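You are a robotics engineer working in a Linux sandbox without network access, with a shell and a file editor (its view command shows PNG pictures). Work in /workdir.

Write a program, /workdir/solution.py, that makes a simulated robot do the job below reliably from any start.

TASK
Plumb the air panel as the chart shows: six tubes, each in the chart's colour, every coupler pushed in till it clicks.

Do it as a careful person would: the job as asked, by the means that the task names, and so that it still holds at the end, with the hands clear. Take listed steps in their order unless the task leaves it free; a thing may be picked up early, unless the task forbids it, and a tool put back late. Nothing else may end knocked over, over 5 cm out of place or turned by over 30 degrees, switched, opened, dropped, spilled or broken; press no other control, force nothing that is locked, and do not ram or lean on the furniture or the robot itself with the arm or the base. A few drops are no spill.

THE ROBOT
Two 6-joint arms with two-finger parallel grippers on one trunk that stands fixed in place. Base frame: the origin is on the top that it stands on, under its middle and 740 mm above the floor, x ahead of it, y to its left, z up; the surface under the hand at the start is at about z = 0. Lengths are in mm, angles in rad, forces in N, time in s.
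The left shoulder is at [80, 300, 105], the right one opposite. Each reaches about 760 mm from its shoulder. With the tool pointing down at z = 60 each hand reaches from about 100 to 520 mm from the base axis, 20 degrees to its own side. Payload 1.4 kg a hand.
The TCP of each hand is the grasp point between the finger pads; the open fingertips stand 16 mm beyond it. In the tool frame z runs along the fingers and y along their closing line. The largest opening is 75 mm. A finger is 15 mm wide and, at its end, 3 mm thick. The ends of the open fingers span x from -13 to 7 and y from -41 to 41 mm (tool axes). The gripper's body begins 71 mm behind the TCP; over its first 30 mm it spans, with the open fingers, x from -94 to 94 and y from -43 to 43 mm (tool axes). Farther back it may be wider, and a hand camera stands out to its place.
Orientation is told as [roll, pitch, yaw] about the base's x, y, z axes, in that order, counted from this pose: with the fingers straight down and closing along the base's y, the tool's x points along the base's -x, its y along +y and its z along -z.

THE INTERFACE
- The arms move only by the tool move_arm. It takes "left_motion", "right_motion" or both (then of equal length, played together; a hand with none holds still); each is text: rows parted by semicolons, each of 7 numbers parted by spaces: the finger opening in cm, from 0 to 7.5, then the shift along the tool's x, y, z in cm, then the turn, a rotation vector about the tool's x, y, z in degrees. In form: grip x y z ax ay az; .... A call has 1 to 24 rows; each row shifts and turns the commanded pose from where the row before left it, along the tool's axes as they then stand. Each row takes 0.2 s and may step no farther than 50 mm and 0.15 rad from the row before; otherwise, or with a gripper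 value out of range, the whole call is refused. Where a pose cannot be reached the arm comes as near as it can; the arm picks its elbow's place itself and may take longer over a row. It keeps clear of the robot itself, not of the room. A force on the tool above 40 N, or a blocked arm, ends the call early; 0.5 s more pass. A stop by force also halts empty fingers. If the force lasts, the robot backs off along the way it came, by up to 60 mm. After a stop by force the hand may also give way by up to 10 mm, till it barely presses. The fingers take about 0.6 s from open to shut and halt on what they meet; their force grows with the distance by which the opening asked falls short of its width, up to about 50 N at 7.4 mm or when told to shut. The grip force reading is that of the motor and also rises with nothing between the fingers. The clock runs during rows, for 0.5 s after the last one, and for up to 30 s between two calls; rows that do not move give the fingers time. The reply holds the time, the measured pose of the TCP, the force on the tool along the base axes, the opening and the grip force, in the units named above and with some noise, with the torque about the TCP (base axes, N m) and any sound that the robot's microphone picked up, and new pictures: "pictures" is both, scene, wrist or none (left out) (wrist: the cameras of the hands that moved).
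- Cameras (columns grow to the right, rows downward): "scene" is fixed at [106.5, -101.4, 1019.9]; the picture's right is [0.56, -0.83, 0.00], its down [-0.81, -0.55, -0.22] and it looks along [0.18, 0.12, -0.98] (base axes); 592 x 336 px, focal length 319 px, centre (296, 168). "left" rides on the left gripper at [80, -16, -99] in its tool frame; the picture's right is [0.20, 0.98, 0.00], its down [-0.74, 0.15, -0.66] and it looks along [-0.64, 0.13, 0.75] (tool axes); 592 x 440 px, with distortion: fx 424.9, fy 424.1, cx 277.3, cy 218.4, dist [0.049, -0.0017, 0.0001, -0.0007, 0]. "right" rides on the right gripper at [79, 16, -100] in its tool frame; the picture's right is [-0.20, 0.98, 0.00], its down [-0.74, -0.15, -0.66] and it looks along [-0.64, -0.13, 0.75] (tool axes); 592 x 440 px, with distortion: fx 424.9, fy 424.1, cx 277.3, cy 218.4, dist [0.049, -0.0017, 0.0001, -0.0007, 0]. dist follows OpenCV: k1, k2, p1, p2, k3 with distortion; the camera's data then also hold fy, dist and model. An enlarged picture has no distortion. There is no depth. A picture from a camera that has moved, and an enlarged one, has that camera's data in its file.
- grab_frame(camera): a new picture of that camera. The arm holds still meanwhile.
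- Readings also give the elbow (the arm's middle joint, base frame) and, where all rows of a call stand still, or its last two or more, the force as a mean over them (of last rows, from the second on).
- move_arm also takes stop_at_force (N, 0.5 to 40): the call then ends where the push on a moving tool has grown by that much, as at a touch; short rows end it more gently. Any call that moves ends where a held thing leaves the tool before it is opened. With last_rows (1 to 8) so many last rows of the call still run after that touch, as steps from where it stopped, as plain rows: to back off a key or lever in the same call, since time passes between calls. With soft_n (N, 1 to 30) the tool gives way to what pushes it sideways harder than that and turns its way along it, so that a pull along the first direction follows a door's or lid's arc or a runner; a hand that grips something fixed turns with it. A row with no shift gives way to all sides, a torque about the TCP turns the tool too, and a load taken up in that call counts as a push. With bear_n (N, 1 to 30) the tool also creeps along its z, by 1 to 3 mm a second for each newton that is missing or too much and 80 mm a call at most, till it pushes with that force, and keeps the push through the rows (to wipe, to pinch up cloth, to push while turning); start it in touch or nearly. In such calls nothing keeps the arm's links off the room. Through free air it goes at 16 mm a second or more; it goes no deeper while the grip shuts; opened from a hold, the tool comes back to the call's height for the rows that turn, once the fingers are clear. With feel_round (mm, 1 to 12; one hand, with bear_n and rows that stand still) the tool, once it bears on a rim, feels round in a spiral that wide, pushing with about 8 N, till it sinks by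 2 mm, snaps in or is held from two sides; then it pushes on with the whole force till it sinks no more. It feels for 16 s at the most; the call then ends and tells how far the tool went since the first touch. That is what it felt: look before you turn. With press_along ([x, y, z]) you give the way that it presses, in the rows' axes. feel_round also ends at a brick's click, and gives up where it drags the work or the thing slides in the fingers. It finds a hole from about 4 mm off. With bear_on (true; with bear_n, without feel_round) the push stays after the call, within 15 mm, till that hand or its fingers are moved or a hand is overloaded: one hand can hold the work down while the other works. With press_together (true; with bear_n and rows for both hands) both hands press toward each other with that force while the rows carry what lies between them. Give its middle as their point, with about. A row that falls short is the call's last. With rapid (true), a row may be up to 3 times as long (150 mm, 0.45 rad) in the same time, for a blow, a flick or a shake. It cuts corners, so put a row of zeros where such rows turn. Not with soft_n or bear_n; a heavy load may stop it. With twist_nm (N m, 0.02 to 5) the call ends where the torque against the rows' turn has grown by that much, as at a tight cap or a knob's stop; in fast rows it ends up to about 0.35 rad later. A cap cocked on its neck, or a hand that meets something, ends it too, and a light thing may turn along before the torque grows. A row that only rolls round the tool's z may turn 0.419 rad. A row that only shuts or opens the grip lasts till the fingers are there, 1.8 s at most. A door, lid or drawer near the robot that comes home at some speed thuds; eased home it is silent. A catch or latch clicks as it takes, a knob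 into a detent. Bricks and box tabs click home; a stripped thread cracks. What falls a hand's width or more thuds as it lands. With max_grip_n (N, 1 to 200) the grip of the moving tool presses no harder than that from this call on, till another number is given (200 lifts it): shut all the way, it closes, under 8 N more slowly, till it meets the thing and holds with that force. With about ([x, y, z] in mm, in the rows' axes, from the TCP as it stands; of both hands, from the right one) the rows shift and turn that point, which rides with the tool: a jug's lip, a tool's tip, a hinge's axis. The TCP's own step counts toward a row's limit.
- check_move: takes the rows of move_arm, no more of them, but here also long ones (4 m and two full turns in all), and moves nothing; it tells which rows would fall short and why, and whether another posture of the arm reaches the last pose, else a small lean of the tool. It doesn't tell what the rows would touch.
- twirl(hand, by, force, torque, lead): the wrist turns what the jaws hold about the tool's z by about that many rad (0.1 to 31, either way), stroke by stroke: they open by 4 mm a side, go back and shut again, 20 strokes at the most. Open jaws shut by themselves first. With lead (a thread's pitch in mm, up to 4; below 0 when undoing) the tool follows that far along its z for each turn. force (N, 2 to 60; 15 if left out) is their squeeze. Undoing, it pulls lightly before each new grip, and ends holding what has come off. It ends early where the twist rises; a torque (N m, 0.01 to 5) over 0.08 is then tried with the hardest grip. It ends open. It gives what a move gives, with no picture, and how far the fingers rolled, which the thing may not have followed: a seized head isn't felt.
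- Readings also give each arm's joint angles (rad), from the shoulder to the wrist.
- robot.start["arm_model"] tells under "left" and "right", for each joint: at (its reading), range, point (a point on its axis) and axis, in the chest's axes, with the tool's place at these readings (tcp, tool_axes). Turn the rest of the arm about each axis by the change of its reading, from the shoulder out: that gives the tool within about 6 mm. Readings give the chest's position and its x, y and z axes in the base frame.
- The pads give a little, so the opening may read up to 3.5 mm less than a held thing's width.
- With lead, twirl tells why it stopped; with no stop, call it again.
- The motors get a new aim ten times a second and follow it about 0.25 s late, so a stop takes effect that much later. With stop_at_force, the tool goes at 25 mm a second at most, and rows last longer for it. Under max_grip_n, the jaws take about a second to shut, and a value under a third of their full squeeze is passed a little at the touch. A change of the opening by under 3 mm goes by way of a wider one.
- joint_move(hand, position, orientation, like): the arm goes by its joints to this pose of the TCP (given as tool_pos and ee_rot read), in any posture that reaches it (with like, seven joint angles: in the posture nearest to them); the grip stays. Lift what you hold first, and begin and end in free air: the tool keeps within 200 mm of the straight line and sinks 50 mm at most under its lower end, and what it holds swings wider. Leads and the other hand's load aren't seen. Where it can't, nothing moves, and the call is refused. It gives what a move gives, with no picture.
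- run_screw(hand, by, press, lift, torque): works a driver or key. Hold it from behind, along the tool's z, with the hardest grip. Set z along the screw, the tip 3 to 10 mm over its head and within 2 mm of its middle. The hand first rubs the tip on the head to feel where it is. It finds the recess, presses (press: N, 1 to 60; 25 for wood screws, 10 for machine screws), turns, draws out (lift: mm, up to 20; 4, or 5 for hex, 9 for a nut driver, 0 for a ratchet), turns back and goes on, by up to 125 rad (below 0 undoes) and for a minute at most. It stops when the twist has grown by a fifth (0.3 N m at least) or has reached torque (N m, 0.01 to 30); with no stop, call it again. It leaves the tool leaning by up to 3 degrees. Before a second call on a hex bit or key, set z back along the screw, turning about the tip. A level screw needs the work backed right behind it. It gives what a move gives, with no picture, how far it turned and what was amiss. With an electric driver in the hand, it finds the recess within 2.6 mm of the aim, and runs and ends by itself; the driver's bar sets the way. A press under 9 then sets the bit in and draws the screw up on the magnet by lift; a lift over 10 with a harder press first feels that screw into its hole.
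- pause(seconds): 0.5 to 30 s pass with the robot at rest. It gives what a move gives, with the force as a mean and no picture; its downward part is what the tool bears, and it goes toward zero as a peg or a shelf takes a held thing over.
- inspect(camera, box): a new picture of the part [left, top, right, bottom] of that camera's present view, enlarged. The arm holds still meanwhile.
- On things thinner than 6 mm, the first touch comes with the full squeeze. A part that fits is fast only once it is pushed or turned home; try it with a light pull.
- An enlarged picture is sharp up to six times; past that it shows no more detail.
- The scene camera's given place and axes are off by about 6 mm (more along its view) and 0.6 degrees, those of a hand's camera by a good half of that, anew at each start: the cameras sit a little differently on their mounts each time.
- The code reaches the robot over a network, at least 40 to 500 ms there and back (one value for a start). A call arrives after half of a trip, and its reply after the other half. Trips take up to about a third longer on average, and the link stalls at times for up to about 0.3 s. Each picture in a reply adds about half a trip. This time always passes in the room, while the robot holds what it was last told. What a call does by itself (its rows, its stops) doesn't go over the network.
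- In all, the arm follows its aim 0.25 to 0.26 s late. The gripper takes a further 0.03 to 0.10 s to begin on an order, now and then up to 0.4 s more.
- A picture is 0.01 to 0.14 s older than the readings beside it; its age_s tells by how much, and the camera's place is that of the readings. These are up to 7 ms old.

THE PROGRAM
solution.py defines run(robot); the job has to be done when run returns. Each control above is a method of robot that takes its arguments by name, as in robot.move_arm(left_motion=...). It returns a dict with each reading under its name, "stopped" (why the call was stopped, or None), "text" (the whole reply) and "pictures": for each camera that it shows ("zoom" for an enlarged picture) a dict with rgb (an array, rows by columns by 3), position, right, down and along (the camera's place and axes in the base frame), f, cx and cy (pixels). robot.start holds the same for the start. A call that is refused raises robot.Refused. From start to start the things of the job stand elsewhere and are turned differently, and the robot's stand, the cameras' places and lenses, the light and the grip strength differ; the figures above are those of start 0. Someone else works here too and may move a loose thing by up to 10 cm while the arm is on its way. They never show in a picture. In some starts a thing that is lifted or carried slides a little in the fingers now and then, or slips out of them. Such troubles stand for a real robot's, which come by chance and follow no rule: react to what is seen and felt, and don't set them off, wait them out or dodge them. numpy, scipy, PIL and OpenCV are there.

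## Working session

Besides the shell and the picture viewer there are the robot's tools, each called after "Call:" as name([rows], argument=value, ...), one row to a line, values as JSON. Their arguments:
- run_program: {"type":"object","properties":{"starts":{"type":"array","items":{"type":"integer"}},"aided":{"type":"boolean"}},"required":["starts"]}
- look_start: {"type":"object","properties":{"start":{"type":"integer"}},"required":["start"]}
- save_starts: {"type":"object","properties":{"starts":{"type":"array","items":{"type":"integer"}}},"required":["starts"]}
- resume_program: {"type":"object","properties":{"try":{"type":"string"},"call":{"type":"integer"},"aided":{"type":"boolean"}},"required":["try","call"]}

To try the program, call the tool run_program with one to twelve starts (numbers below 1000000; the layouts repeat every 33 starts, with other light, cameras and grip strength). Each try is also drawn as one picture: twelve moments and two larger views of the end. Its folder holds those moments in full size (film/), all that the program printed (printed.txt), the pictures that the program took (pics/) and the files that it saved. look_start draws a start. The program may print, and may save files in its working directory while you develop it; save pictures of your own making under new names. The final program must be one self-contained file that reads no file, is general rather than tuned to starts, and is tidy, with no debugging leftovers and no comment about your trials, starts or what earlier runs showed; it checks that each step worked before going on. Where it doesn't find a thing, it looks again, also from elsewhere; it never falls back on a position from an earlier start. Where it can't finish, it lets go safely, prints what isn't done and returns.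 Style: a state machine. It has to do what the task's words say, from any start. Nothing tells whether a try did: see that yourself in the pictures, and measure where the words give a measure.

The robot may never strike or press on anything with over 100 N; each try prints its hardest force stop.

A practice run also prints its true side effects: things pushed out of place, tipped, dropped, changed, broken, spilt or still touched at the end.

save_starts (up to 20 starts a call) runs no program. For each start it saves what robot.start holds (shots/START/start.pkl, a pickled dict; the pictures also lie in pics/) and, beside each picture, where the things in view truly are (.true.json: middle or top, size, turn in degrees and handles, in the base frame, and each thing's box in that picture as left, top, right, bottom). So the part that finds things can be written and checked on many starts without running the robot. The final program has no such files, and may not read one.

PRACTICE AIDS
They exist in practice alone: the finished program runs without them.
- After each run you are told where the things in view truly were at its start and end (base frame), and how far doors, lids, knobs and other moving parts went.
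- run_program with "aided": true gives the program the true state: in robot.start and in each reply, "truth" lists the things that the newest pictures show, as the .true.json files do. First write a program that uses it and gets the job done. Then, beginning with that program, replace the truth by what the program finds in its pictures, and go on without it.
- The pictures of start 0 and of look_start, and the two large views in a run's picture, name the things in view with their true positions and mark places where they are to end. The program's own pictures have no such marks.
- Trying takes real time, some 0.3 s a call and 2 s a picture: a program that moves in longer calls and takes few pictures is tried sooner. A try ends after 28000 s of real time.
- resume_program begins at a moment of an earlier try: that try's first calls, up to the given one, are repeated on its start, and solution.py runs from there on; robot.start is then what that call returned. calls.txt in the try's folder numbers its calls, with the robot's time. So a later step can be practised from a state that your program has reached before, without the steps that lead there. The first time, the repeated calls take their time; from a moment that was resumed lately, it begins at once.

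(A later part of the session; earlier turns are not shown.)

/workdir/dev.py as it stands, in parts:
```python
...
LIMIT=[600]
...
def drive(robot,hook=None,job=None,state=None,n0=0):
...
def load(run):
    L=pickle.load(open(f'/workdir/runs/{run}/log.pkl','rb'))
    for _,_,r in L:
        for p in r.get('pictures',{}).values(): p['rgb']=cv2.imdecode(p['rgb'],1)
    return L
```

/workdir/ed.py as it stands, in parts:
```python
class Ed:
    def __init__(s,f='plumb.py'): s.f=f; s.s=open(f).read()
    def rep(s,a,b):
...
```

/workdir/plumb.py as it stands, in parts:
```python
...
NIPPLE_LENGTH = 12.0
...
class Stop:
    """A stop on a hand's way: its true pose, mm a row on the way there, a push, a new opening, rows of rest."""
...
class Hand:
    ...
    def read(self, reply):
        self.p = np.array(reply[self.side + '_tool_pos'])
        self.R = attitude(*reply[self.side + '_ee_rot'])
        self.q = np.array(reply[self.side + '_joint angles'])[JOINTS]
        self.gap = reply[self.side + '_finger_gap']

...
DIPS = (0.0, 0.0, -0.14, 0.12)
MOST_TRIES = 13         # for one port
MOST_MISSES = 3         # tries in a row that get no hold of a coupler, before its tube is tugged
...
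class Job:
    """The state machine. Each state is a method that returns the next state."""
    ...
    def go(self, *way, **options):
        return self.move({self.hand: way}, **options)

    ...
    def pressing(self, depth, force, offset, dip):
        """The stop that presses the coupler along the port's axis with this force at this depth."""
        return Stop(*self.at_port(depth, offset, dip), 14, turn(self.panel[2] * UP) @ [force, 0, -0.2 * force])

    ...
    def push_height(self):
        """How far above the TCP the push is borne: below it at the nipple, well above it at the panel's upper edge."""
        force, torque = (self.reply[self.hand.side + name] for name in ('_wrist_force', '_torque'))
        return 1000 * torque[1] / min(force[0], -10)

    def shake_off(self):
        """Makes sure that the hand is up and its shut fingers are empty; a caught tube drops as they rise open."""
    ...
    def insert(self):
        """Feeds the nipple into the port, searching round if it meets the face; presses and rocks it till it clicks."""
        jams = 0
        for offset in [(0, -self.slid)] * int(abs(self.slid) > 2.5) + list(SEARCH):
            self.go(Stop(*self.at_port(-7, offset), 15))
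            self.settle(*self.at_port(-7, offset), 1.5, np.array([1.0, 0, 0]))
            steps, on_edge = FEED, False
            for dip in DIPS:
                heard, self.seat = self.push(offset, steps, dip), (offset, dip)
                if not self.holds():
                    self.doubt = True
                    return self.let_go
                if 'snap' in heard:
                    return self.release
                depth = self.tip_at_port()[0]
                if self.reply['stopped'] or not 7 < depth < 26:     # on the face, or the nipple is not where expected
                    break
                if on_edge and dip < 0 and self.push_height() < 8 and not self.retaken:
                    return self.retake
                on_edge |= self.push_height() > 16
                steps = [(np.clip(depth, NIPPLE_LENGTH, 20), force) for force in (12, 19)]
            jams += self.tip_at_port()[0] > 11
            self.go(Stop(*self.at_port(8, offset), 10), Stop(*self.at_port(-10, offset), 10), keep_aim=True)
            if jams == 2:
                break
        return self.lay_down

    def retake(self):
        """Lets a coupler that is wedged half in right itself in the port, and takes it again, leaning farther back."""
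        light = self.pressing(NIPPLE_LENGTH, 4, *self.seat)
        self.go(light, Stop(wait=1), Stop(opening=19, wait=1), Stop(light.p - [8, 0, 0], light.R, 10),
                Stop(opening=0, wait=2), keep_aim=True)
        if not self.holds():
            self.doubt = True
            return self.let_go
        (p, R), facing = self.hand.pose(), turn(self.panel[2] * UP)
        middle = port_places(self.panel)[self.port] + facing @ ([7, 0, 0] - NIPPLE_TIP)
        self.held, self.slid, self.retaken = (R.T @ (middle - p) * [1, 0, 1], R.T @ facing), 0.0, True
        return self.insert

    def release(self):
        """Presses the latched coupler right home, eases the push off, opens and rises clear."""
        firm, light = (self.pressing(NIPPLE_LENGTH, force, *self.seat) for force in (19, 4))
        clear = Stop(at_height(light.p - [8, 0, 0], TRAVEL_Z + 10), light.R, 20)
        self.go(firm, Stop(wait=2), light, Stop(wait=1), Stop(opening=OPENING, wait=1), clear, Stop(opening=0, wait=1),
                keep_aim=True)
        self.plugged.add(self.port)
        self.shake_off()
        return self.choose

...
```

```bash
cd /workdir && head -20 runs/066_start1205/printed.txt
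```

```text
start snap None gap 12.7 F [-26.5, 2.0, -4.8] p [427.1, -242.0, 53.6] pitch -0.295 [[[431.0, -240.0, 41.0], -90.0, 87]]
step 0 0.0 None None gap 12.7 F [-24.6, 2.7, -5.8] p [427.0, -242.0, 53.7] pitch -0.293 [[[431.0, -240.0, 41.0], -90.0, 87]]
step 0 0.07 None None gap 12.7 F [-22.5, -0.2, -15.5] p [426.3, -241.8, 56.9] pitch -0.227 [[[429.0, -240.0, 42.0], -90.0, 83]]
step 0 0.07 None None gap 12.7 F [-18.1, 0.1, -14.2] p [427.8, -241.6, 66.1] pitch -0.159 [[[428.0, -240.0, 48.0], -90.0, 66]]
step -5 0.0 None None gap 12.7 F [-8.4, 0.7, -10.7] p [427.0, -241.6, 66.4] pitch -0.174 [[[428.0, -240.0, 48.0], -90.0, 66]]
step -5 0.0 None None gap 12.7 F [-11.3, 0.6, -10.0] p [426.7, -241.5, 65.5] pitch -0.196 [[[428.0, -240.0, 48.0], -90.0, 67]]
step -5 0.0 None None gap 12.7 F [-11.4, 0.1, -9.8] p [426.1, -241.4, 64.9] pitch -0.213 [[[428.0, -240.0, 48.0], -90.0, 68]]
step -5 0.0 None None gap 12.7 F [-9.9, -0.2, -10.9] p [425.6, -241.4, 64.5] pitch -0.228 [[[428.0, -240.0, 48.0], -90.0, 68]]
step -5 0.0 None None gap 12.7 F [-8.6, 1.7, -12.2] p [424.8, -241.8, 64.2] pitch -0.253 [[[428.0, -240.0, 47.0], -90.0, 70]]
step -5 0.0 None None gap 12.7 F [-7.0, 0.1, -13.1] p [424.5, -241.8, 64.1] pitch -0.264 [[[428.0, -240.0, 47.0], -90.0, 70]]
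step -5 0.0 None None gap 12.7 F [-6.4, -0.8, -13.9] p [424.0, -241.4, 64.1] pitch -0.285 [[[428.0, -240.0, 47.0], -90.0, 69]]
step -5 0.0 None None gap 12.7 F [-4.6, -0.5, -14.5] p [423.6, -241.1, 64.2] pitch -0.303 [[[428.0, -240.0, 48.0], -90.0, 69]]
step -5 0.0 None None gap 12.7 F [-4.0, 0.3, -13.5] p [422.8, -240.6, 64.4] pitch -0.325 [[[428.0, -240.0, 48.0], -90.0, 68]]
step -5 0.0 None None gap 12.7 F [-2.8, -0.3, -14.0] p [422.6, -240.1, 65.1] pitch -0.346 [[[428.0, -240.0, 48.0], -90.0, 66]]
step -5 0.0 None None gap 12.7 F [-2.7, -0.3, -13.6] p [422.3, -240.1, 65.6] pitch -0.365 [[[428.0, -240.0, 49.0], -91.0, 65]]
step -5 0.0 pop None gap 12.7 F [-2.1, 0.2, -11.0] p [421.8, -239.8, 68.7] pitch -0.388 [[[428.0, -240.0, 51.0], -91.0, 59]]
step 4 0.0 None None gap 12.7 F [-7.5, -1.0, -10.6] p [422.2, -240.3, 68.7] pitch -0.378 [[[428.0, -240.0, 51.0], -91.0, 59]]
step 4 0.0 None None gap 12.7 F [-9.2, -1.6, -8.0] p [422.9, -240.8, 69.1] pitch -0.367 [[[428.0, -240.0, 52.0], -91.0, 58]]
step 4 0.0 None None gap 12.7 F [-9.7, -1.2, -6.9] p [423.4, -241.2, 69.3] pitch -0.351 [[[428.0, -240.0, 52.0], -91.0, 57]]
step 4 0.0 None None gap 12.7 F [-10.8, -1.6, -5.7] p [424.1, -241.6, 69.6] pitch -0.337 [[[428.0, -240.0, 52.0], -91.0, 56]]
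```

```bash
cd /workdir && cat dev.py && grep -h snap runs/061_*/log.txt | head -8 && python3 - <<'EOF'
import pickle
d=pickle.load(open('pushes.pkl','rb')); print(type(d), len(d), d[0] if isinstance(d,list) else list(d)[:3])
EOF
```

```text
import pickle,sys,time,copy,numpy as np,cv2
import plumb
np.set_printoptions(precision=2,suppress=True,linewidth=250,legacy='1.25')
LIMIT=[600]
class Spy:
    def __init__(s,robot): s.r=robot; s.start=robot.start; s.Refused=robot.Refused; s.n=0; s.t=0; s.log=[(0,'start',robot.start)]; s.state=''; s.truth=[]
    def __getattr__(s,k):
        f=getattr(s.r,k)
        def g(**a):
            if s.t>LIMIT[0]: raise SystemExit('time cap')
            r=f(**a); s.n+=1; s.t=r.get('time',s.t); s.log.append((s.n,s.state,r))
            if r.get('truth') and r['pictures']: s.truth=r['truth']
            for l in r['text'].split('\n'):
                if not l.startswith(('time','left_','right_','chest','left joints','right joints','taken','heard: snap','stops so far','every row')) and 'times; it' not in l and l.strip(): print('   >> call',s.n,l[:250])
            return r
        return g
class Job(plumb.Job):
    def take_stock(s,sightings):
        r=super().take_stock(sightings)
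        print('stock',' '.join('%s%s%d,%d/%d(%.2f,%.2f)'%(plumb.COLOURS[c.colour][2],c.tube.side[0],*c.place,np.degrees(c.heading),c.score,c.clutter) for c in sorted(s.loose,key=lambda c:-c.place[1])))
        return r
    def hover(s,aside):
        v,f=super().hover(aside); t=s.target
        if f:
            c=max(f,key=lambda c:c.score-np.linalg.norm(c.place-t.place)/100-abs(plumb.wrap(c.heading-t.heading))/10)
            print('   hover',c.place.round(1),round(np.degrees(c.heading),1),round(c.score,2),round(c.clutter,2),s.grip,'dip %d'%np.degrees(c.dip),s.hand.side[0] if s.hand.side!=t.tube.side else '','~' if aside else '')
        elif v: print('   none'+'~'*bool(aside))
        return v,f
    def holds(s):
        if s.robot.state=='grasp': print('   grip',(*s.berth,round(s.landing)),(s.hand.pose()[0]-s.grip_pose(s.grip)[0]).round(1),s.hand.gap)
        elif not super().holds(): print('   LOST',s.hand.gap)
        return super().holds()
    def let_go(s):
        if s.target.score==0: print('   TUG',s.target.place.round(),round(np.degrees(s.target.heading)),'z%d'%s.target.raised,round(s.target.clutter,2),s.grip,s.hand.side[0],'gap',s.hand.gap,'to',s.hand.pose()[0].round())
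        return super().let_go()
    def slide_seen(s,view):
        r=super().slide_seen(view); print('   held',s.held[0].round(1),'slid',r); return r
    def push(s,offset,steps,dip):
        if len(steps)>3: print('   before',s.tip_at_port().round(1))
        h=super().push(offset,steps,dip)
        print('   push',(12,)+steps[-1][1:]+((dip,) if dip else ()),s.tip_at_port().round(1),s.reply[s.hand.side+'_wrist_force'],'h%d'%s.push_height(),h); return h
    def shake_off(s):
        if s.robot.state=='release': print('plugged',plumb.PORTS[s.port])
        if s.hand.gap>=2 or s.hand.pose()[0][2]<plumb.TRAVEL_Z-10: print('   shake',s.hand.gap,s.hand.pose()[0].round())
        super().shake_off()
_depth=plumb.depth_in_port
def depth_in_port(*a):
    d=_depth(*a); print('   port',d and round(d,1)); return d
plumb.depth_in_port=depth_in_port
def drive(robot,hook=None,job=None,state=None,n0=0):
    spy=Spy(robot); spy.n=n0
    if job is None: job=Job(spy); state=job.survey
    else: job.robot=spy; state=getattr(job,state)
    real=sys.stdout; sys.stdout=open('log.txt','w',buffering=1)
    saves={}; t0=time.process_time()
    try:
        while state:
            spy.state=state.__name__
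            if spy.state in ('choose','approach','grasp','carry','insert','scan','check_ports','tug'):
                d={k:v for k,v in job.__dict__.items() if k not in ('robot','reply','debug')}; saves[spy.n,spy.state]=pickle.dumps(d)
            print('[%d t=%.0f] %s'%(spy.n,job.reply['time'],spy.state), plumb.PORTS[job.port] if spy.state=='approach' else '')
            name=spy.state; state=state()
            if name=='survey' and job.panel is not None:
                print('panel',job.panel)
                for h in job.hands.values(): print(h.side,len(h.sightings),np.degrees(h.error[:9]),h.error[9:12],'rms %.2f'%np.std(h.misfit(h.error,job.panel)[15:]))
            if name in ('approach','carry') and spy.truth and job.target is not None:
                ref=np.r_[job.target.place,7] if name=='approach' else job.hand.pose()[0]
                T=[t for t in spy.truth if t['name']==plumb.COLOURS[job.target.colour]+' coupler']
                if T: t=min(T,key=lambda t:np.linalg.norm(t['centre']-ref)); print('   T',t['centre'],t['yaw']+90,t['tilt'])
            if hook and hook(job,name): break
    finally:
        for f in (sys.stdout,real): print('RESULT plugged',len(job.plugged),'tries',job.tries,'calls',spy.n,'t',job.reply['time'],'cpu %.0f'%(time.process_time()-t0),file=f)
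        sys.stdout=real
        pickle.dump(saves,open('saves.pkl','wb'))
        for _,_,r in spy.log:
            for p in r.get('pictures',{}).values(): p['rgb']=cv2.imencode('.png',p['rgb'])[1]
        pickle.dump(spy.log,open('log.pkl','wb'))
def restore(robot,run,call,state):
    job=Job.__new__(Job); job.__dict__.update(pickle.loads(pickle.load(open(f'/workdir/runs/{run}/saves.pkl','rb'))[call,state])); job.reply=robot.start; job.robot=robot
    job.__dict__.setdefault('retaken',False); job.__dict__.setdefault('misses',np.zeros(12)); job.__dict__.setdefault('tugs',dict.fromkeys(plumb.CHART,0))
    return job
def load(run):
    L=pickle.load(open(f'/workdir/runs/{run}/log.pkl','rb'))
    for _,_,r in L:
        for p in r.get('pictures',{}).values(): p['rgb']=cv2.imdecode(p['rgb'],1)
    return L
   push (12, 14) [16.8 -0.3  2. ] [-13.2, 2.1, -3.1] h-13 snap
   push (12, 14) [16.3 -1.2  1.1] [-17.0, -1.2, 1.4] h2 snap
   push (12, 14) [16.2 -0.2  1.8] [-13.0, -0.2, 1.7] h-12 snap
   push (12, 14) [15.7  0.6  1.4] [-16.8, 1.6, -3.0] h-7 snap
   push (12, 14) [18.9  0.7  2. ] [-11.6, -0.9, -7.1] h-21 snap
   push (12, 14) [15.3  0.2  0.5] [-15.1, -2.4, 3.4] h6 snap
   push (12, 14) [16.3  0.1  1.7] [-15.0, 0.6, -2.8] h-8 snap
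   push (12, 14) [17.8  1.1  1.7] [-10.2, -0.2, -1.4] h-23 snap
<class 'list'> 962 {'run': '023_start67', 'call': 13, 'port': 9, 'side': 'right', 'held': array([-6.17491246, -0.        , 16.19590796]), 'grip': (-0.47, 0), 'err': array([ 3.86204858e-02, -2.82732608e-03, -8.47534788e-03, -2.34209002e-02,
        5.02509247e-03,  4.03868688e-02,  1.48290874e-03, -5.21338858e-04,
        7.19574168e-03,  2.08717252e+00,  7.14288339e-02, -5.67254215e+00,
       -1.65603237e-03,  6.03337140e-03, -3.01909157e-04]), 'P': [(15, array([16.60012185, -0.51612471,  1.58968291]), array([-14.8,  -0.6,  -1.6]), array([ 0.02,  0.16, -0.02]), True)]}
```

```bash
cd /workdir && python3 - <<'EOF'
import glob,re,numpy as np,collections
rows=[]
for f in sorted(glob.glob('runs/*/log.txt')):
    for l in open(f):
        m=re.search(r'push \((.*?)\) \[(.*?)\] \[(.*?)\] h(-?\d+) (.*)',l)
        if m and 'snap' in m.group(5):
            a=[float(x) for x in m.group(1).split(',') if x.strip()]
            rows.append((f,a[1],a[2] if len(a)>2 else 0,float(m.group(2).split()[0]),float(m.group(3).split(',')[0]),int(m.group(4))))
print(len(rows))
print(collections.Counter((r[1],r[2]) for r in rows))
h=np.array([r[5] for r in rows]); print(np.percentile(h,[1,10,50,90,97,99,100]),[(t,(h>t).mean().round(3)) for t in (8,12,16,20)])
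for r in rows:
    if r[2] or r[5]>14: print(r)
EOF
```

```text
689
Counter({(14.0, 0): 653, (19.0, -0.14): 20, (19.0, 0): 14, (19.0, 0.12): 2})
[-36.12 -20.    -7.     1.     5.36  28.12  33.  ] [(8, np.float64(0.023)), (12, np.float64(0.023)), (16, np.float64(0.023)), (20, np.float64(0.02))]
('runs/038_start324/log.txt', 19.0, -0.14, 20.0, -25.4, -4)
('runs/040_start324/log.txt', 19.0, -0.14, 20.5, -18.3, -10)
('runs/041_start333/log.txt', 19.0, -0.14, 18.2, -20.5, -9)
('runs/041_start337/log.txt', 19.0, -0.14, 14.8, -25.9, 8)
('runs/041_start351/log.txt', 19.0, 0, 22.4, -24.5, 33)
('runs/041_start357/log.txt', 14.0, 0, 18.9, -15.4, 27)
('runs/041_start357/log.txt', 14.0, 0, 18.4, -16.8, 33)
('runs/041_start357/log.txt', 19.0, -0.14, 20.8, -23.3, -5)
('runs/041_start359/log.txt', 19.0, -0.14, 16.2, -19.9, -13)
('runs/042_start366/log.txt', 19.0, -0.14, 18.5, -24.3, -10)
('runs/042_start368/log.txt', 14.0, 0, 18.8, -12.5, 19)
('runs/042_start377/log.txt', 19.0, 0, 18.4, -19.7, 24)
('runs/042_start380/log.txt', 19.0, 0, 19.2, -20.8, 22)
('runs/042_start382/log.txt', 14.0, 0, 17.9, -18.7, 33)
('runs/042_start382/log.txt', 14.0, 0, 16.5, -14.8, 27)
('runs/053_start456/log.txt', 14.0, 0, 19.9, -15.7, 29)
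('runs/053_start456/log.txt', 19.0, -0.14, 21.0, -19.2, -13)
('runs/053_start458/log.txt', 19.0, -0.14, 14.0, -17.9, -8)
('runs/053_start462/log.txt', 19.0, -0.14, 16.6, -22.1, -5)
('runs/053_start491/log.txt', 19.0, 0.12, 16.2, -15.2, -28)
('runs/053_start495/log.txt', 19.0, -0.14, 16.1, -19.8, -12)
('runs/053_start524/log.txt', 19.0, -0.14, 14.1, -20.5, -11)
('runs/053_start557/log.txt', 19.0, -0.14, 15.3, -16.4, -16)
('runs/061_start561/log.txt', 19.0, -0.14, 22.0, -24.1, 0)
('runs/061_start591/log.txt', 19.0, 0, 18.3, -17.4, 19)
('runs/061_start656/log.txt', 19.0, -0.14, 18.5, -22.9, -2)
('runs/061_start690/log.txt', 14.0, 0, 18.7, -18.7, 33)
('runs/061_start690/log.txt', 19.0, -0.14, 17.9, -19.8, -12)
('runs/061_start723/log.txt', 19.0, -0.14, 19.6, -16.9, -13)
('runs/061_start723/log.txt', 19.0, 0.12, 16.7, -15.5, -12)
('runs/062_start755/log.txt', 14.0, 0, 18.2, -16.9, 27)
('runs/062_start756/log.txt', 19.0, -0.14, 19.8, -15.3, -20)
('runs/062_start822/log.txt', 14.0, 0, 20.5, -19.2, 32)
('runs/062_start822/log.txt', 19.0, -0.14, 18.3, -20.1, -13)
('runs/062_start854/log.txt', 14.0, 0, 16.7, -17.0, 28)
('runs/062_start854/log.txt', 14.0, 0, 20.2, -12.8, 24)
('runs/062_start888/log.txt', 14.0, 0, 16.0, -18.0, 31)
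('runs/062_start921/log.txt', 19.0, -0.14, 14.4, -17.5, -21)
```

```bash
cd /workdir && python3 - <<'EOF'
s=open('plumb.py').read()
def rep(a,b):
    global s
    assert s.count(a)==1,a
    s=s.replace(a,b)
rep("""                if 'snap' in heard:
                    return self.release
""","""                if 'snap' in heard:
                    self.plugged.add(self.port)
                    hindered = dip or self.push_height() > EDGE_HEIGHT
                    return self.retake if hindered and not self.retaken else self.release
""")
rep("on_edge |= self.push_height() > 16","on_edge |= self.push_height() > EDGE_HEIGHT")
rep("""MOST_TRIES = 13 ""","""EDGE_HEIGHT = 16        # a push that is borne higher above the TCP is borne by the panel's edge
MOST_TRIES = 13 """)
rep('''        """Lets a coupler that is wedged half in right itself in the port, and takes it again, leaning farther back."""
        light = self.pressing(NIPPLE_LENGTH, 4, *self.seat)
        self.go(light, Stop(wait=1), Stop(opening=19, wait=1), Stop(light.p - [8, 0, 0], light.R, 10),
''','''        """Lets a coupler that is not right home straighten in the port, and takes it again, leaning farther back."""
        offset, last_dip = self.seat
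        light, leaning = (self.pressing(NIPPLE_LENGTH, 4, offset, dip) for dip in (last_dip, min(DIPS)))
        self.go(light, Stop(wait=1), Stop(opening=19, wait=1), Stop(leaning.p - [8, 0, 0], leaning.R, 10),
''')
rep("""R.T @ facing), 0.0, True
        return self.insert
""","""R.T @ facing), 0.0, True
        self.seat = ((offset[0], 0), 0.0)
        return self.release if self.port in self.plugged else self.insert
""")
rep("""        self.plugged.add(self.port)
        self.shake_off()
""","""        self.shake_off()
""")
open('plumb.py','w').write(s)
EOF
diff plumb_v15.py plumb.py; awk 'length>120' plumb.py; cp plumb.py plumb_v16.py
cat > solution.py <<'EOF'
import sys; sys.path.insert(0,'/workdir')
import dev
dev.LIMIT[0]=700
_insert=dev.Job.insert
def insert(s):
    r=_insert(s)
    if r==s.retake: print('   NATURAL retake',s.port in s.plugged)
    return s.retake if r==s.release and not s.retaken else r
dev.Job.insert=insert
_release=dev.Job.release
def release(s):
    print('   held after retake',s.held[0].round(1),s.hand.gap)
    return _release(s)
dev.Job.release=release
def run(robot): dev.drive(robot)
EOF
```

```text
717a718
> EDGE_HEIGHT = 16        # a push that is borne higher above the TCP is borne by the panel's edge
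1290c1291,1293
<                     return self.release
---
>                     self.plugged.add(self.port)
>                     hindered = dip or self.push_height() > EDGE_HEIGHT
>                     return self.retake if hindered and not self.retaken else self.release
1296c1299
<                 on_edge |= self.push_height() > 16
---
>                 on_edge |= self.push_height() > EDGE_HEIGHT
1305,1307c1308,1311
<         """Lets a coupler that is wedged half in right itself in the port, and takes it again, leaning farther back."""
<         light = self.pressing(NIPPLE_LENGTH, 4, *self.seat)
<         self.go(light, Stop(wait=1), Stop(opening=19, wait=1), Stop(light.p - [8, 0, 0], light.R, 10),
---
>         """Lets a coupler that is not right home straighten in the port, and takes it again, leaning farther back."""
>         offset, last_dip = self.seat
>         light, leaning = (self.pressing(NIPPLE_LENGTH, 4, offset, dip) for dip in (last_dip, min(DIPS)))
>         self.go(light, Stop(wait=1), Stop(opening=19, wait=1), Stop(leaning.p - [8, 0, 0], leaning.R, 10),
1315c1319,1320
<         return self.insert
---
>         self.seat = ((offset[0], 0), 0.0)
>         return self.release if self.port in self.plugged else self.insert
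1323d1327
<         self.plugged.add(self.port)
```

Call:
run_program(starts=[1205,1052,1208,690])

```text
start 1205: the program ran to its end; ended at 340 s after 175 calls; force stops 0; side effects: none; picture: runs/067_start1205/film.png
truly, at the start (base frame, mm): black air tube middle [275.0, 234.0, 4.0]; black coupler middle [346.0, 316.0, 7.0], turned -57.0 degrees; black coupler middle [381.0, 263.0, 7.0], turned -59.0 degrees; blue air tube middle [224.0, 144.0, 6.0]; blue coupler middle [313.0, 195.0, 7.0], turned -80.0 degrees; blue coupler middle [337.0, 144.0, 7.0], turned -77.0 degrees; yellow air tube middle [298.0, 69.0, 4.0]; yellow coupler middle [405.0, 91.0, 7.0], turned -95.0 degrees; yellow coupler middle [399.0, 28.0, 7.0], turned -95.0 degrees; blue air tube middle [282.0, -102.0, 4.0]; blue coupler middle [387.0, -71.0, 7.0], turned -90.0 degrees; blue coupler middle [387.0, -135.0, 7.0], turned -90.0 degrees; yellow air tube middle [220.0, -129.0, 6.0]; yellow coupler middle [322.0, -89.0, 7.0], turned -86.0 degrees; yellow coupler middle [326.0, -153.0, 7.0], turned -87.0 degrees; black air tube middle [293.0, -288.0, 4.0]
truly, at the end (base frame, mm): black air tube middle [343.0, 195.0, 26.0]; black coupler middle [435.0, 300.0, 40.0], turned -89.0 degrees; black coupler middle [435.0, 91.0, 40.0], turned -92.0 degrees; blue air tube middle [339.0, 137.0, 21.0]; blue coupler middle [435.0, 220.0, 40.0], turned -91.0 degrees; blue coupler middle [435.0, 50.0, 40.0], turned -92.0 degrees; yellow air tube middle [337.0, 91.0, 23.0]; yellow coupler middle [435.0, 170.0, 40.0], turned -90.0 degrees; yellow coupler middle [435.0, 10.0, 40.0], turned -91.0 degrees; blue air tube middle [343.0, -130.0, 22.0]; blue coupler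 middle [435.0, -30.0, 40.0], turned -89.0 degrees; blue coupler middle [435.0, -190.0, 40.0], turned -89.0 degrees; yellow air tube middle [340.0, -148.0, 23.0]; yellow coupler middle [435.0, -70.0, 40.0], turned -89.0 degrees; yellow coupler middle [435.0, -240.0, 40.0], turned -90.0 degrees; black air tube middle [343.0, -215.0, 27.0]
RESULT plugged 12 tries [1. 1. 1. 1. 1. 1. 1. 1. 1. 1. 1. 1.] calls 175 t 339.5 cpu 26

start 1052: the program ran to its end; ended at 361 s after 169 calls; force stops 0; side effects: none; picture: runs/067_start1052/film.png
truly, at the start (base frame, mm): black air tube middle [188.0, 189.0, 5.0]; black coupler middle [277.0, 267.0, 8.0], turned -62.0 degrees; black coupler middle [297.0, 172.0, 7.0], turned -78.0 degrees; blue air tube middle [291.0, 252.0, 4.0]; blue coupler middle [398.0, 230.0, 7.0], turned -119.0 degrees; blue coupler middle [366.0, 174.0, 7.0], turned -117.0 degrees; yellow air tube middle [262.0, 112.0, 4.0]; yellow coupler middle [377.0, 109.0, 7.0], turned -119.0 degrees; yellow coupler middle [345.0, 54.0, 7.0], turned -119.0 degrees; blue air tube middle [266.0, -42.0, 4.0]; blue coupler middle [374.0, -24.0, 7.0], turned -97.0 degrees; blue coupler middle [366.0, -87.0, 7.0], turned -97.0 degrees; yellow air tube middle [221.0, -210.0, 4.0]; yellow coupler middle [326.0, -182.0, 7.0], turned -92.0 degrees; yellow coupler middle [324.0, -246.0, 7.0], turned -92.0 degrees; black air tube middle [282.0, -398.0, 4.0]
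truly, at the end (base frame, mm): black air tube middle [345.0, 183.0, 32.0]; black coupler middle [435.0, 300.0, 40.0], turned -90.0 degrees; black coupler middle [435.0, 90.0, 40.0], turned -91.0 degrees; blue air tube middle [342.0, 149.0, 24.0]; blue coupler middle [435.0, 220.0, 40.0], turned -90.0 degrees; blue coupler middle [435.0, 50.0, 40.0], turned -91.0 degrees; yellow air tube middle [339.0, 79.0, 21.0]; yellow coupler middle [435.0, 170.0, 40.0], turned -90.0 degrees; yellow coupler middle [435.0, 10.0, 40.0], turned -91.0 degrees; blue air tube middle [338.0, -111.0, 21.0]; blue coupler middle [435.0, -30.0, 40.0], turned -89.0 degrees; blue coupler middle [435.0, -190.0, 40.0], turned -90.0 degrees; yellow air tube middle [338.0, -156.0, 23.0]; yellow coupler middle [435.0, -70.0, 40.0], turned -89.0 degrees; yellow coupler middle [435.0, -240.0, 40.0], turned -90.0 degrees; black air tube middle [344.0, -215.0, 26.0]
RESULT plugged 12 tries [1. 1. 1. 1. 1. 1. 1. 1. 1. 1. 1. 1.] calls 169 t 361.2 cpu 26

start 1208: the program ran to its end; ended at 391 s after 178 calls; force stops 0; side effects: none; picture: runs/067_start1208/film.png
truly, at the start (base frame, mm): black air tube middle [249.0, 279.0, 4.0]; black coupler middle [356.0, 256.0, 7.0], turned -119.0 degrees; black coupler middle [325.0, 200.0, 7.0], turned -119.0 degrees; blue air tube middle [283.0, 112.0, 4.0]; blue coupler middle [390.0, 134.0, 7.0], turned -96.0 degrees; blue coupler middle [383.0, 70.0, 7.0], turned -96.0 degrees; yellow air tube middle [268.0, -19.0, 4.0]; yellow coupler middle [366.0, 28.0, 7.0], turned -81.0 degrees; yellow coupler middle [375.0, -35.0, 7.0], turned -81.0 degrees; blue air tube middle [229.0, -105.0, 4.0]; blue coupler middle [337.0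, -88.0, 7.0], turned -98.0 degrees; blue coupler middle [328.0, -151.0, 7.0], turned -98.0 degrees; yellow air tube middle [242.0, -266.0, 4.0]; yellow coupler middle [339.0, -215.0, 7.0], turned -80.0 degrees; yellow coupler middle [351.0, -278.0, 7.0], turned -80.0 degrees; black air tube middle [271.0, -366.0, 4.0]
truly, at the end (base frame, mm): black air tube middle [344.0, 145.0, 27.0]; black coupler middle [435.0, 250.0, 40.0], turned -90.0 degrees; black coupler middle [435.0, 40.0, 40.0], turned -90.0 degrees; blue air tube middle [338.0, 86.0, 23.0]; blue coupler middle [435.0, 170.0, 40.0], turned -91.0 degrees; blue coupler middle [435.0, 0.0, 40.0], turned -90.0 degrees; yellow air tube middle [338.0, 41.0, 22.0]; yellow coupler middle [435.0, 120.0, 40.0], turned -91.0 degrees; yellow coupler middle [435.0, -40.0, 40.0], turned -91.0 degrees; blue air tube middle [337.0, -160.0, 23.0]; blue coupler middle [435.0, -80.0, 40.0], turned -90.0 degrees; blue coupler middle [435.0, -240.0, 40.0], turned -90.0 degrees; yellow air tube middle [339.0, -206.0, 21.0]; yellow coupler middle [435.0, -120.0, 40.0], turned -90.0 degrees; yellow coupler middle [435.0, -290.0, 40.0], turned -89.0 degrees; black air tube middle [343.0, -265.0, 27.0]
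RESULT plugged 12 tries [1. 1. 1. 1. 1. 1. 1. 2. 1. 1. 1. 1.] calls 178 t 390.6 cpu 34

start 690: the program ran to its end; ended at 337 s after 170 calls; force stops 0; side effects: none; picture: runs/067_start690/film.png
truly, at the start (base frame, mm): black air tube middle [190.0, 147.0, 5.0]; black coupler middle [285.0, 202.0, 8.0], turned -78.0 degrees; black coupler middle [299.0, 138.0, 7.0], turned -77.0 degrees; blue air tube middle [287.0, 205.0, 4.0]; blue coupler middle [396.0, 208.0, 7.0], turned -105.0 degrees; blue coupler middle [379.0, 146.0, 7.0], turned -105.0 degrees; yellow air tube middle [276.0, 24.0, 4.0]; yellow coupler middle [378.0, 64.0, 7.0], turned -85.0 degrees; yellow coupler middle [383.0, 1.0, 7.0], turned -85.0 degrees; blue air tube middle [257.0, -159.0, 4.0]; blue coupler middle [355.0, -111.0, 7.0], turned -81.0 degrees; blue coupler middle [365.0, -174.0, 7.0], turned -81.0 degrees; yellow air tube middle [271.0, -272.0, 4.0]; yellow coupler middle [370.0, -235.0, 7.0], turned -82.0 degrees; yellow coupler middle [379.0, -299.0, 7.0], turned -82.0 degrees; black air tube middle [196.0, -338.0, 4.0]
truly, at the end (base frame, mm): black air tube middle [345.0, 134.0, 30.0]; black coupler middle [435.0, 250.0, 40.0], turned -89.0 degrees; black coupler middle [435.0, 40.0, 40.0], turned -91.0 degrees; blue air tube middle [342.0, 102.0, 25.0]; blue coupler middle [435.0, 171.0, 40.0], turned -92.0 degrees; blue coupler middle [435.0, 0.0, 40.0], turned -92.0 degrees; yellow air tube middle [338.0, 41.0, 21.0]; yellow coupler middle [435.0, 120.0, 40.0], turned -91.0 degrees; yellow coupler middle [435.0, -40.0, 40.0], turned -91.0 degrees; blue air tube middle [338.0, -160.0, 21.0]; blue coupler middle [435.0, -80.0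, 40.0], turned -89.0 degrees; blue coupler middle [435.0, -240.0, 40.0], turned -91.0 degrees; yellow air tube middle [339.0, -201.0, 23.0]; yellow coupler middle [435.0, -120.0, 40.0], turned -89.0 degrees; yellow coupler middle [435.0, -290.0, 40.0], turned -90.0 degrees; black air tube middle [343.0, -264.0, 27.0]
RESULT plugged 12 tries [1. 1. 1. 1. 1. 1. 1. 1. 1. 1. 1. 1.] calls 170 t 337.0 cpu 30
```

```bash
cd /workdir && cp plumb_v15.py solution.py && for d in runs/067_*; do echo == $d; grep -E 'NATURAL|LOST|>>|shake|check_ports|RESULT|let_go|lay_down' $d/log.txt | cut -c1-170; grep 'held after' $d/log.txt | sed 's/   held after retake//' | tr '\n' ' '; echo; done
```

```text
== runs/067_start1052
[166 t=354] check_ports 
RESULT plugged 12 tries [1. 1. 1. 1. 1. 1. 1. 1. 1. 1. 1. 1.] calls 169 t 361.2 cpu 26
 [-12.8  -0.   11.6] 13.0  [-10.  -0.  17.] 13.0  [-12.1   0.   12.3] 13.0  [-13.4  -0.   14. ] 13.0  [-13.6  -0.   13.5] 13.0  [-12.4  -0.   14.8] 13.0  [-14.    0.   16.9] 13.0  [-11.9  -0.   13.9] 13.2  [-12.3   0.   12.6] 13.0  [-14.2   0.   19.1] 12.5  [-11.8  -0.   14. ] 13.0  [-11.2  -0.   13.2] 13.0 
== runs/067_start1205
   NATURAL retake True
[172 t=332] check_ports 
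RESULT plugged 12 tries [1. 1. 1. 1. 1. 1. 1. 1. 1. 1. 1. 1.] calls 175 t 339.5 cpu 26
 [-13.7   0.   15.6] 13.0  [-10.9   0.   13.9] 13.0  [-12.9  -0.   15. ] 13.0  [-12.9  -0.   12.3] 13.0  [-12.2  -0.   15.5] 13.0  [-11.6   0.   15.4] 13.0  [-6.8  0.  18.9] 12.7  [-12.8  -0.   14.6] 13.0  [-14.8  -0.   15.2] 13.0  [-13.7   0.   14.2] 13.0  [-14.9   0.   13. ] 13.0  [-10.9  -0.   13.4] 13.0 
== runs/067_start1208
   NATURAL retake True
   NATURAL retake True
[57 t=124] let_go 
[175 t=383] check_ports 
RESULT plugged 12 tries [1. 1. 1. 1. 1. 1. 1. 2. 1. 1. 1. 1.] calls 178 t 390.6 cpu 34
 [-9.2  0.  17.2] 12.7  [-10.6  -0.   13.9] 13.0  [-12.    0.   13.7] 13.0  [-9.8  0.  15.5] 13.0  [-12.9   0.   14.5] 13.0  [-8.5  0.  16.8] 12.7  [-15.2   0.   15.5] 13.0  [-11.1  -0.   15.6] 13.0  [-9.9  0.  14. ] 13.2  [-11.5   0.   13.2] 13.0  [-13.8  -0.   17. ] 13.0  [-13.3   0.   15.2] 13.0 
== runs/067_start690
   NATURAL retake True
[167 t=330] check_ports 
RESULT plugged 12 tries [1. 1. 1. 1. 1. 1. 1. 1. 1. 1. 1. 1.] calls 170 t 337.0 cpu 30
 [-12.3  -0.   12.2] 12.9  [-12.8  -0.   13.9] 12.9  [-13.4   0.   13.7] 13.0  [-13.1   0.   12.8] 13.0  [-10.2  -0.   14.6] 12.9  [-12.6   0.   14.3] 12.9  [-12.    0.   14.1] 13.1  [-10.8  -0.   16.7] 13.0  [-14.    0.   15.4] 13.0  [-12.8  -0.   19.4] 12.9  [-11.9   0.   12.6] 12.9  [-13.7  -0.   14.9] 12.8 
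```

```bash
cd /workdir && cp plumb_v16.py solution.py && md5sum solution.py plumb.py
```

```text
95948dbe73e6ac14fe281912850b9596  solution.py
95948dbe73e6ac14fe281912850b9596  plumb.py
```

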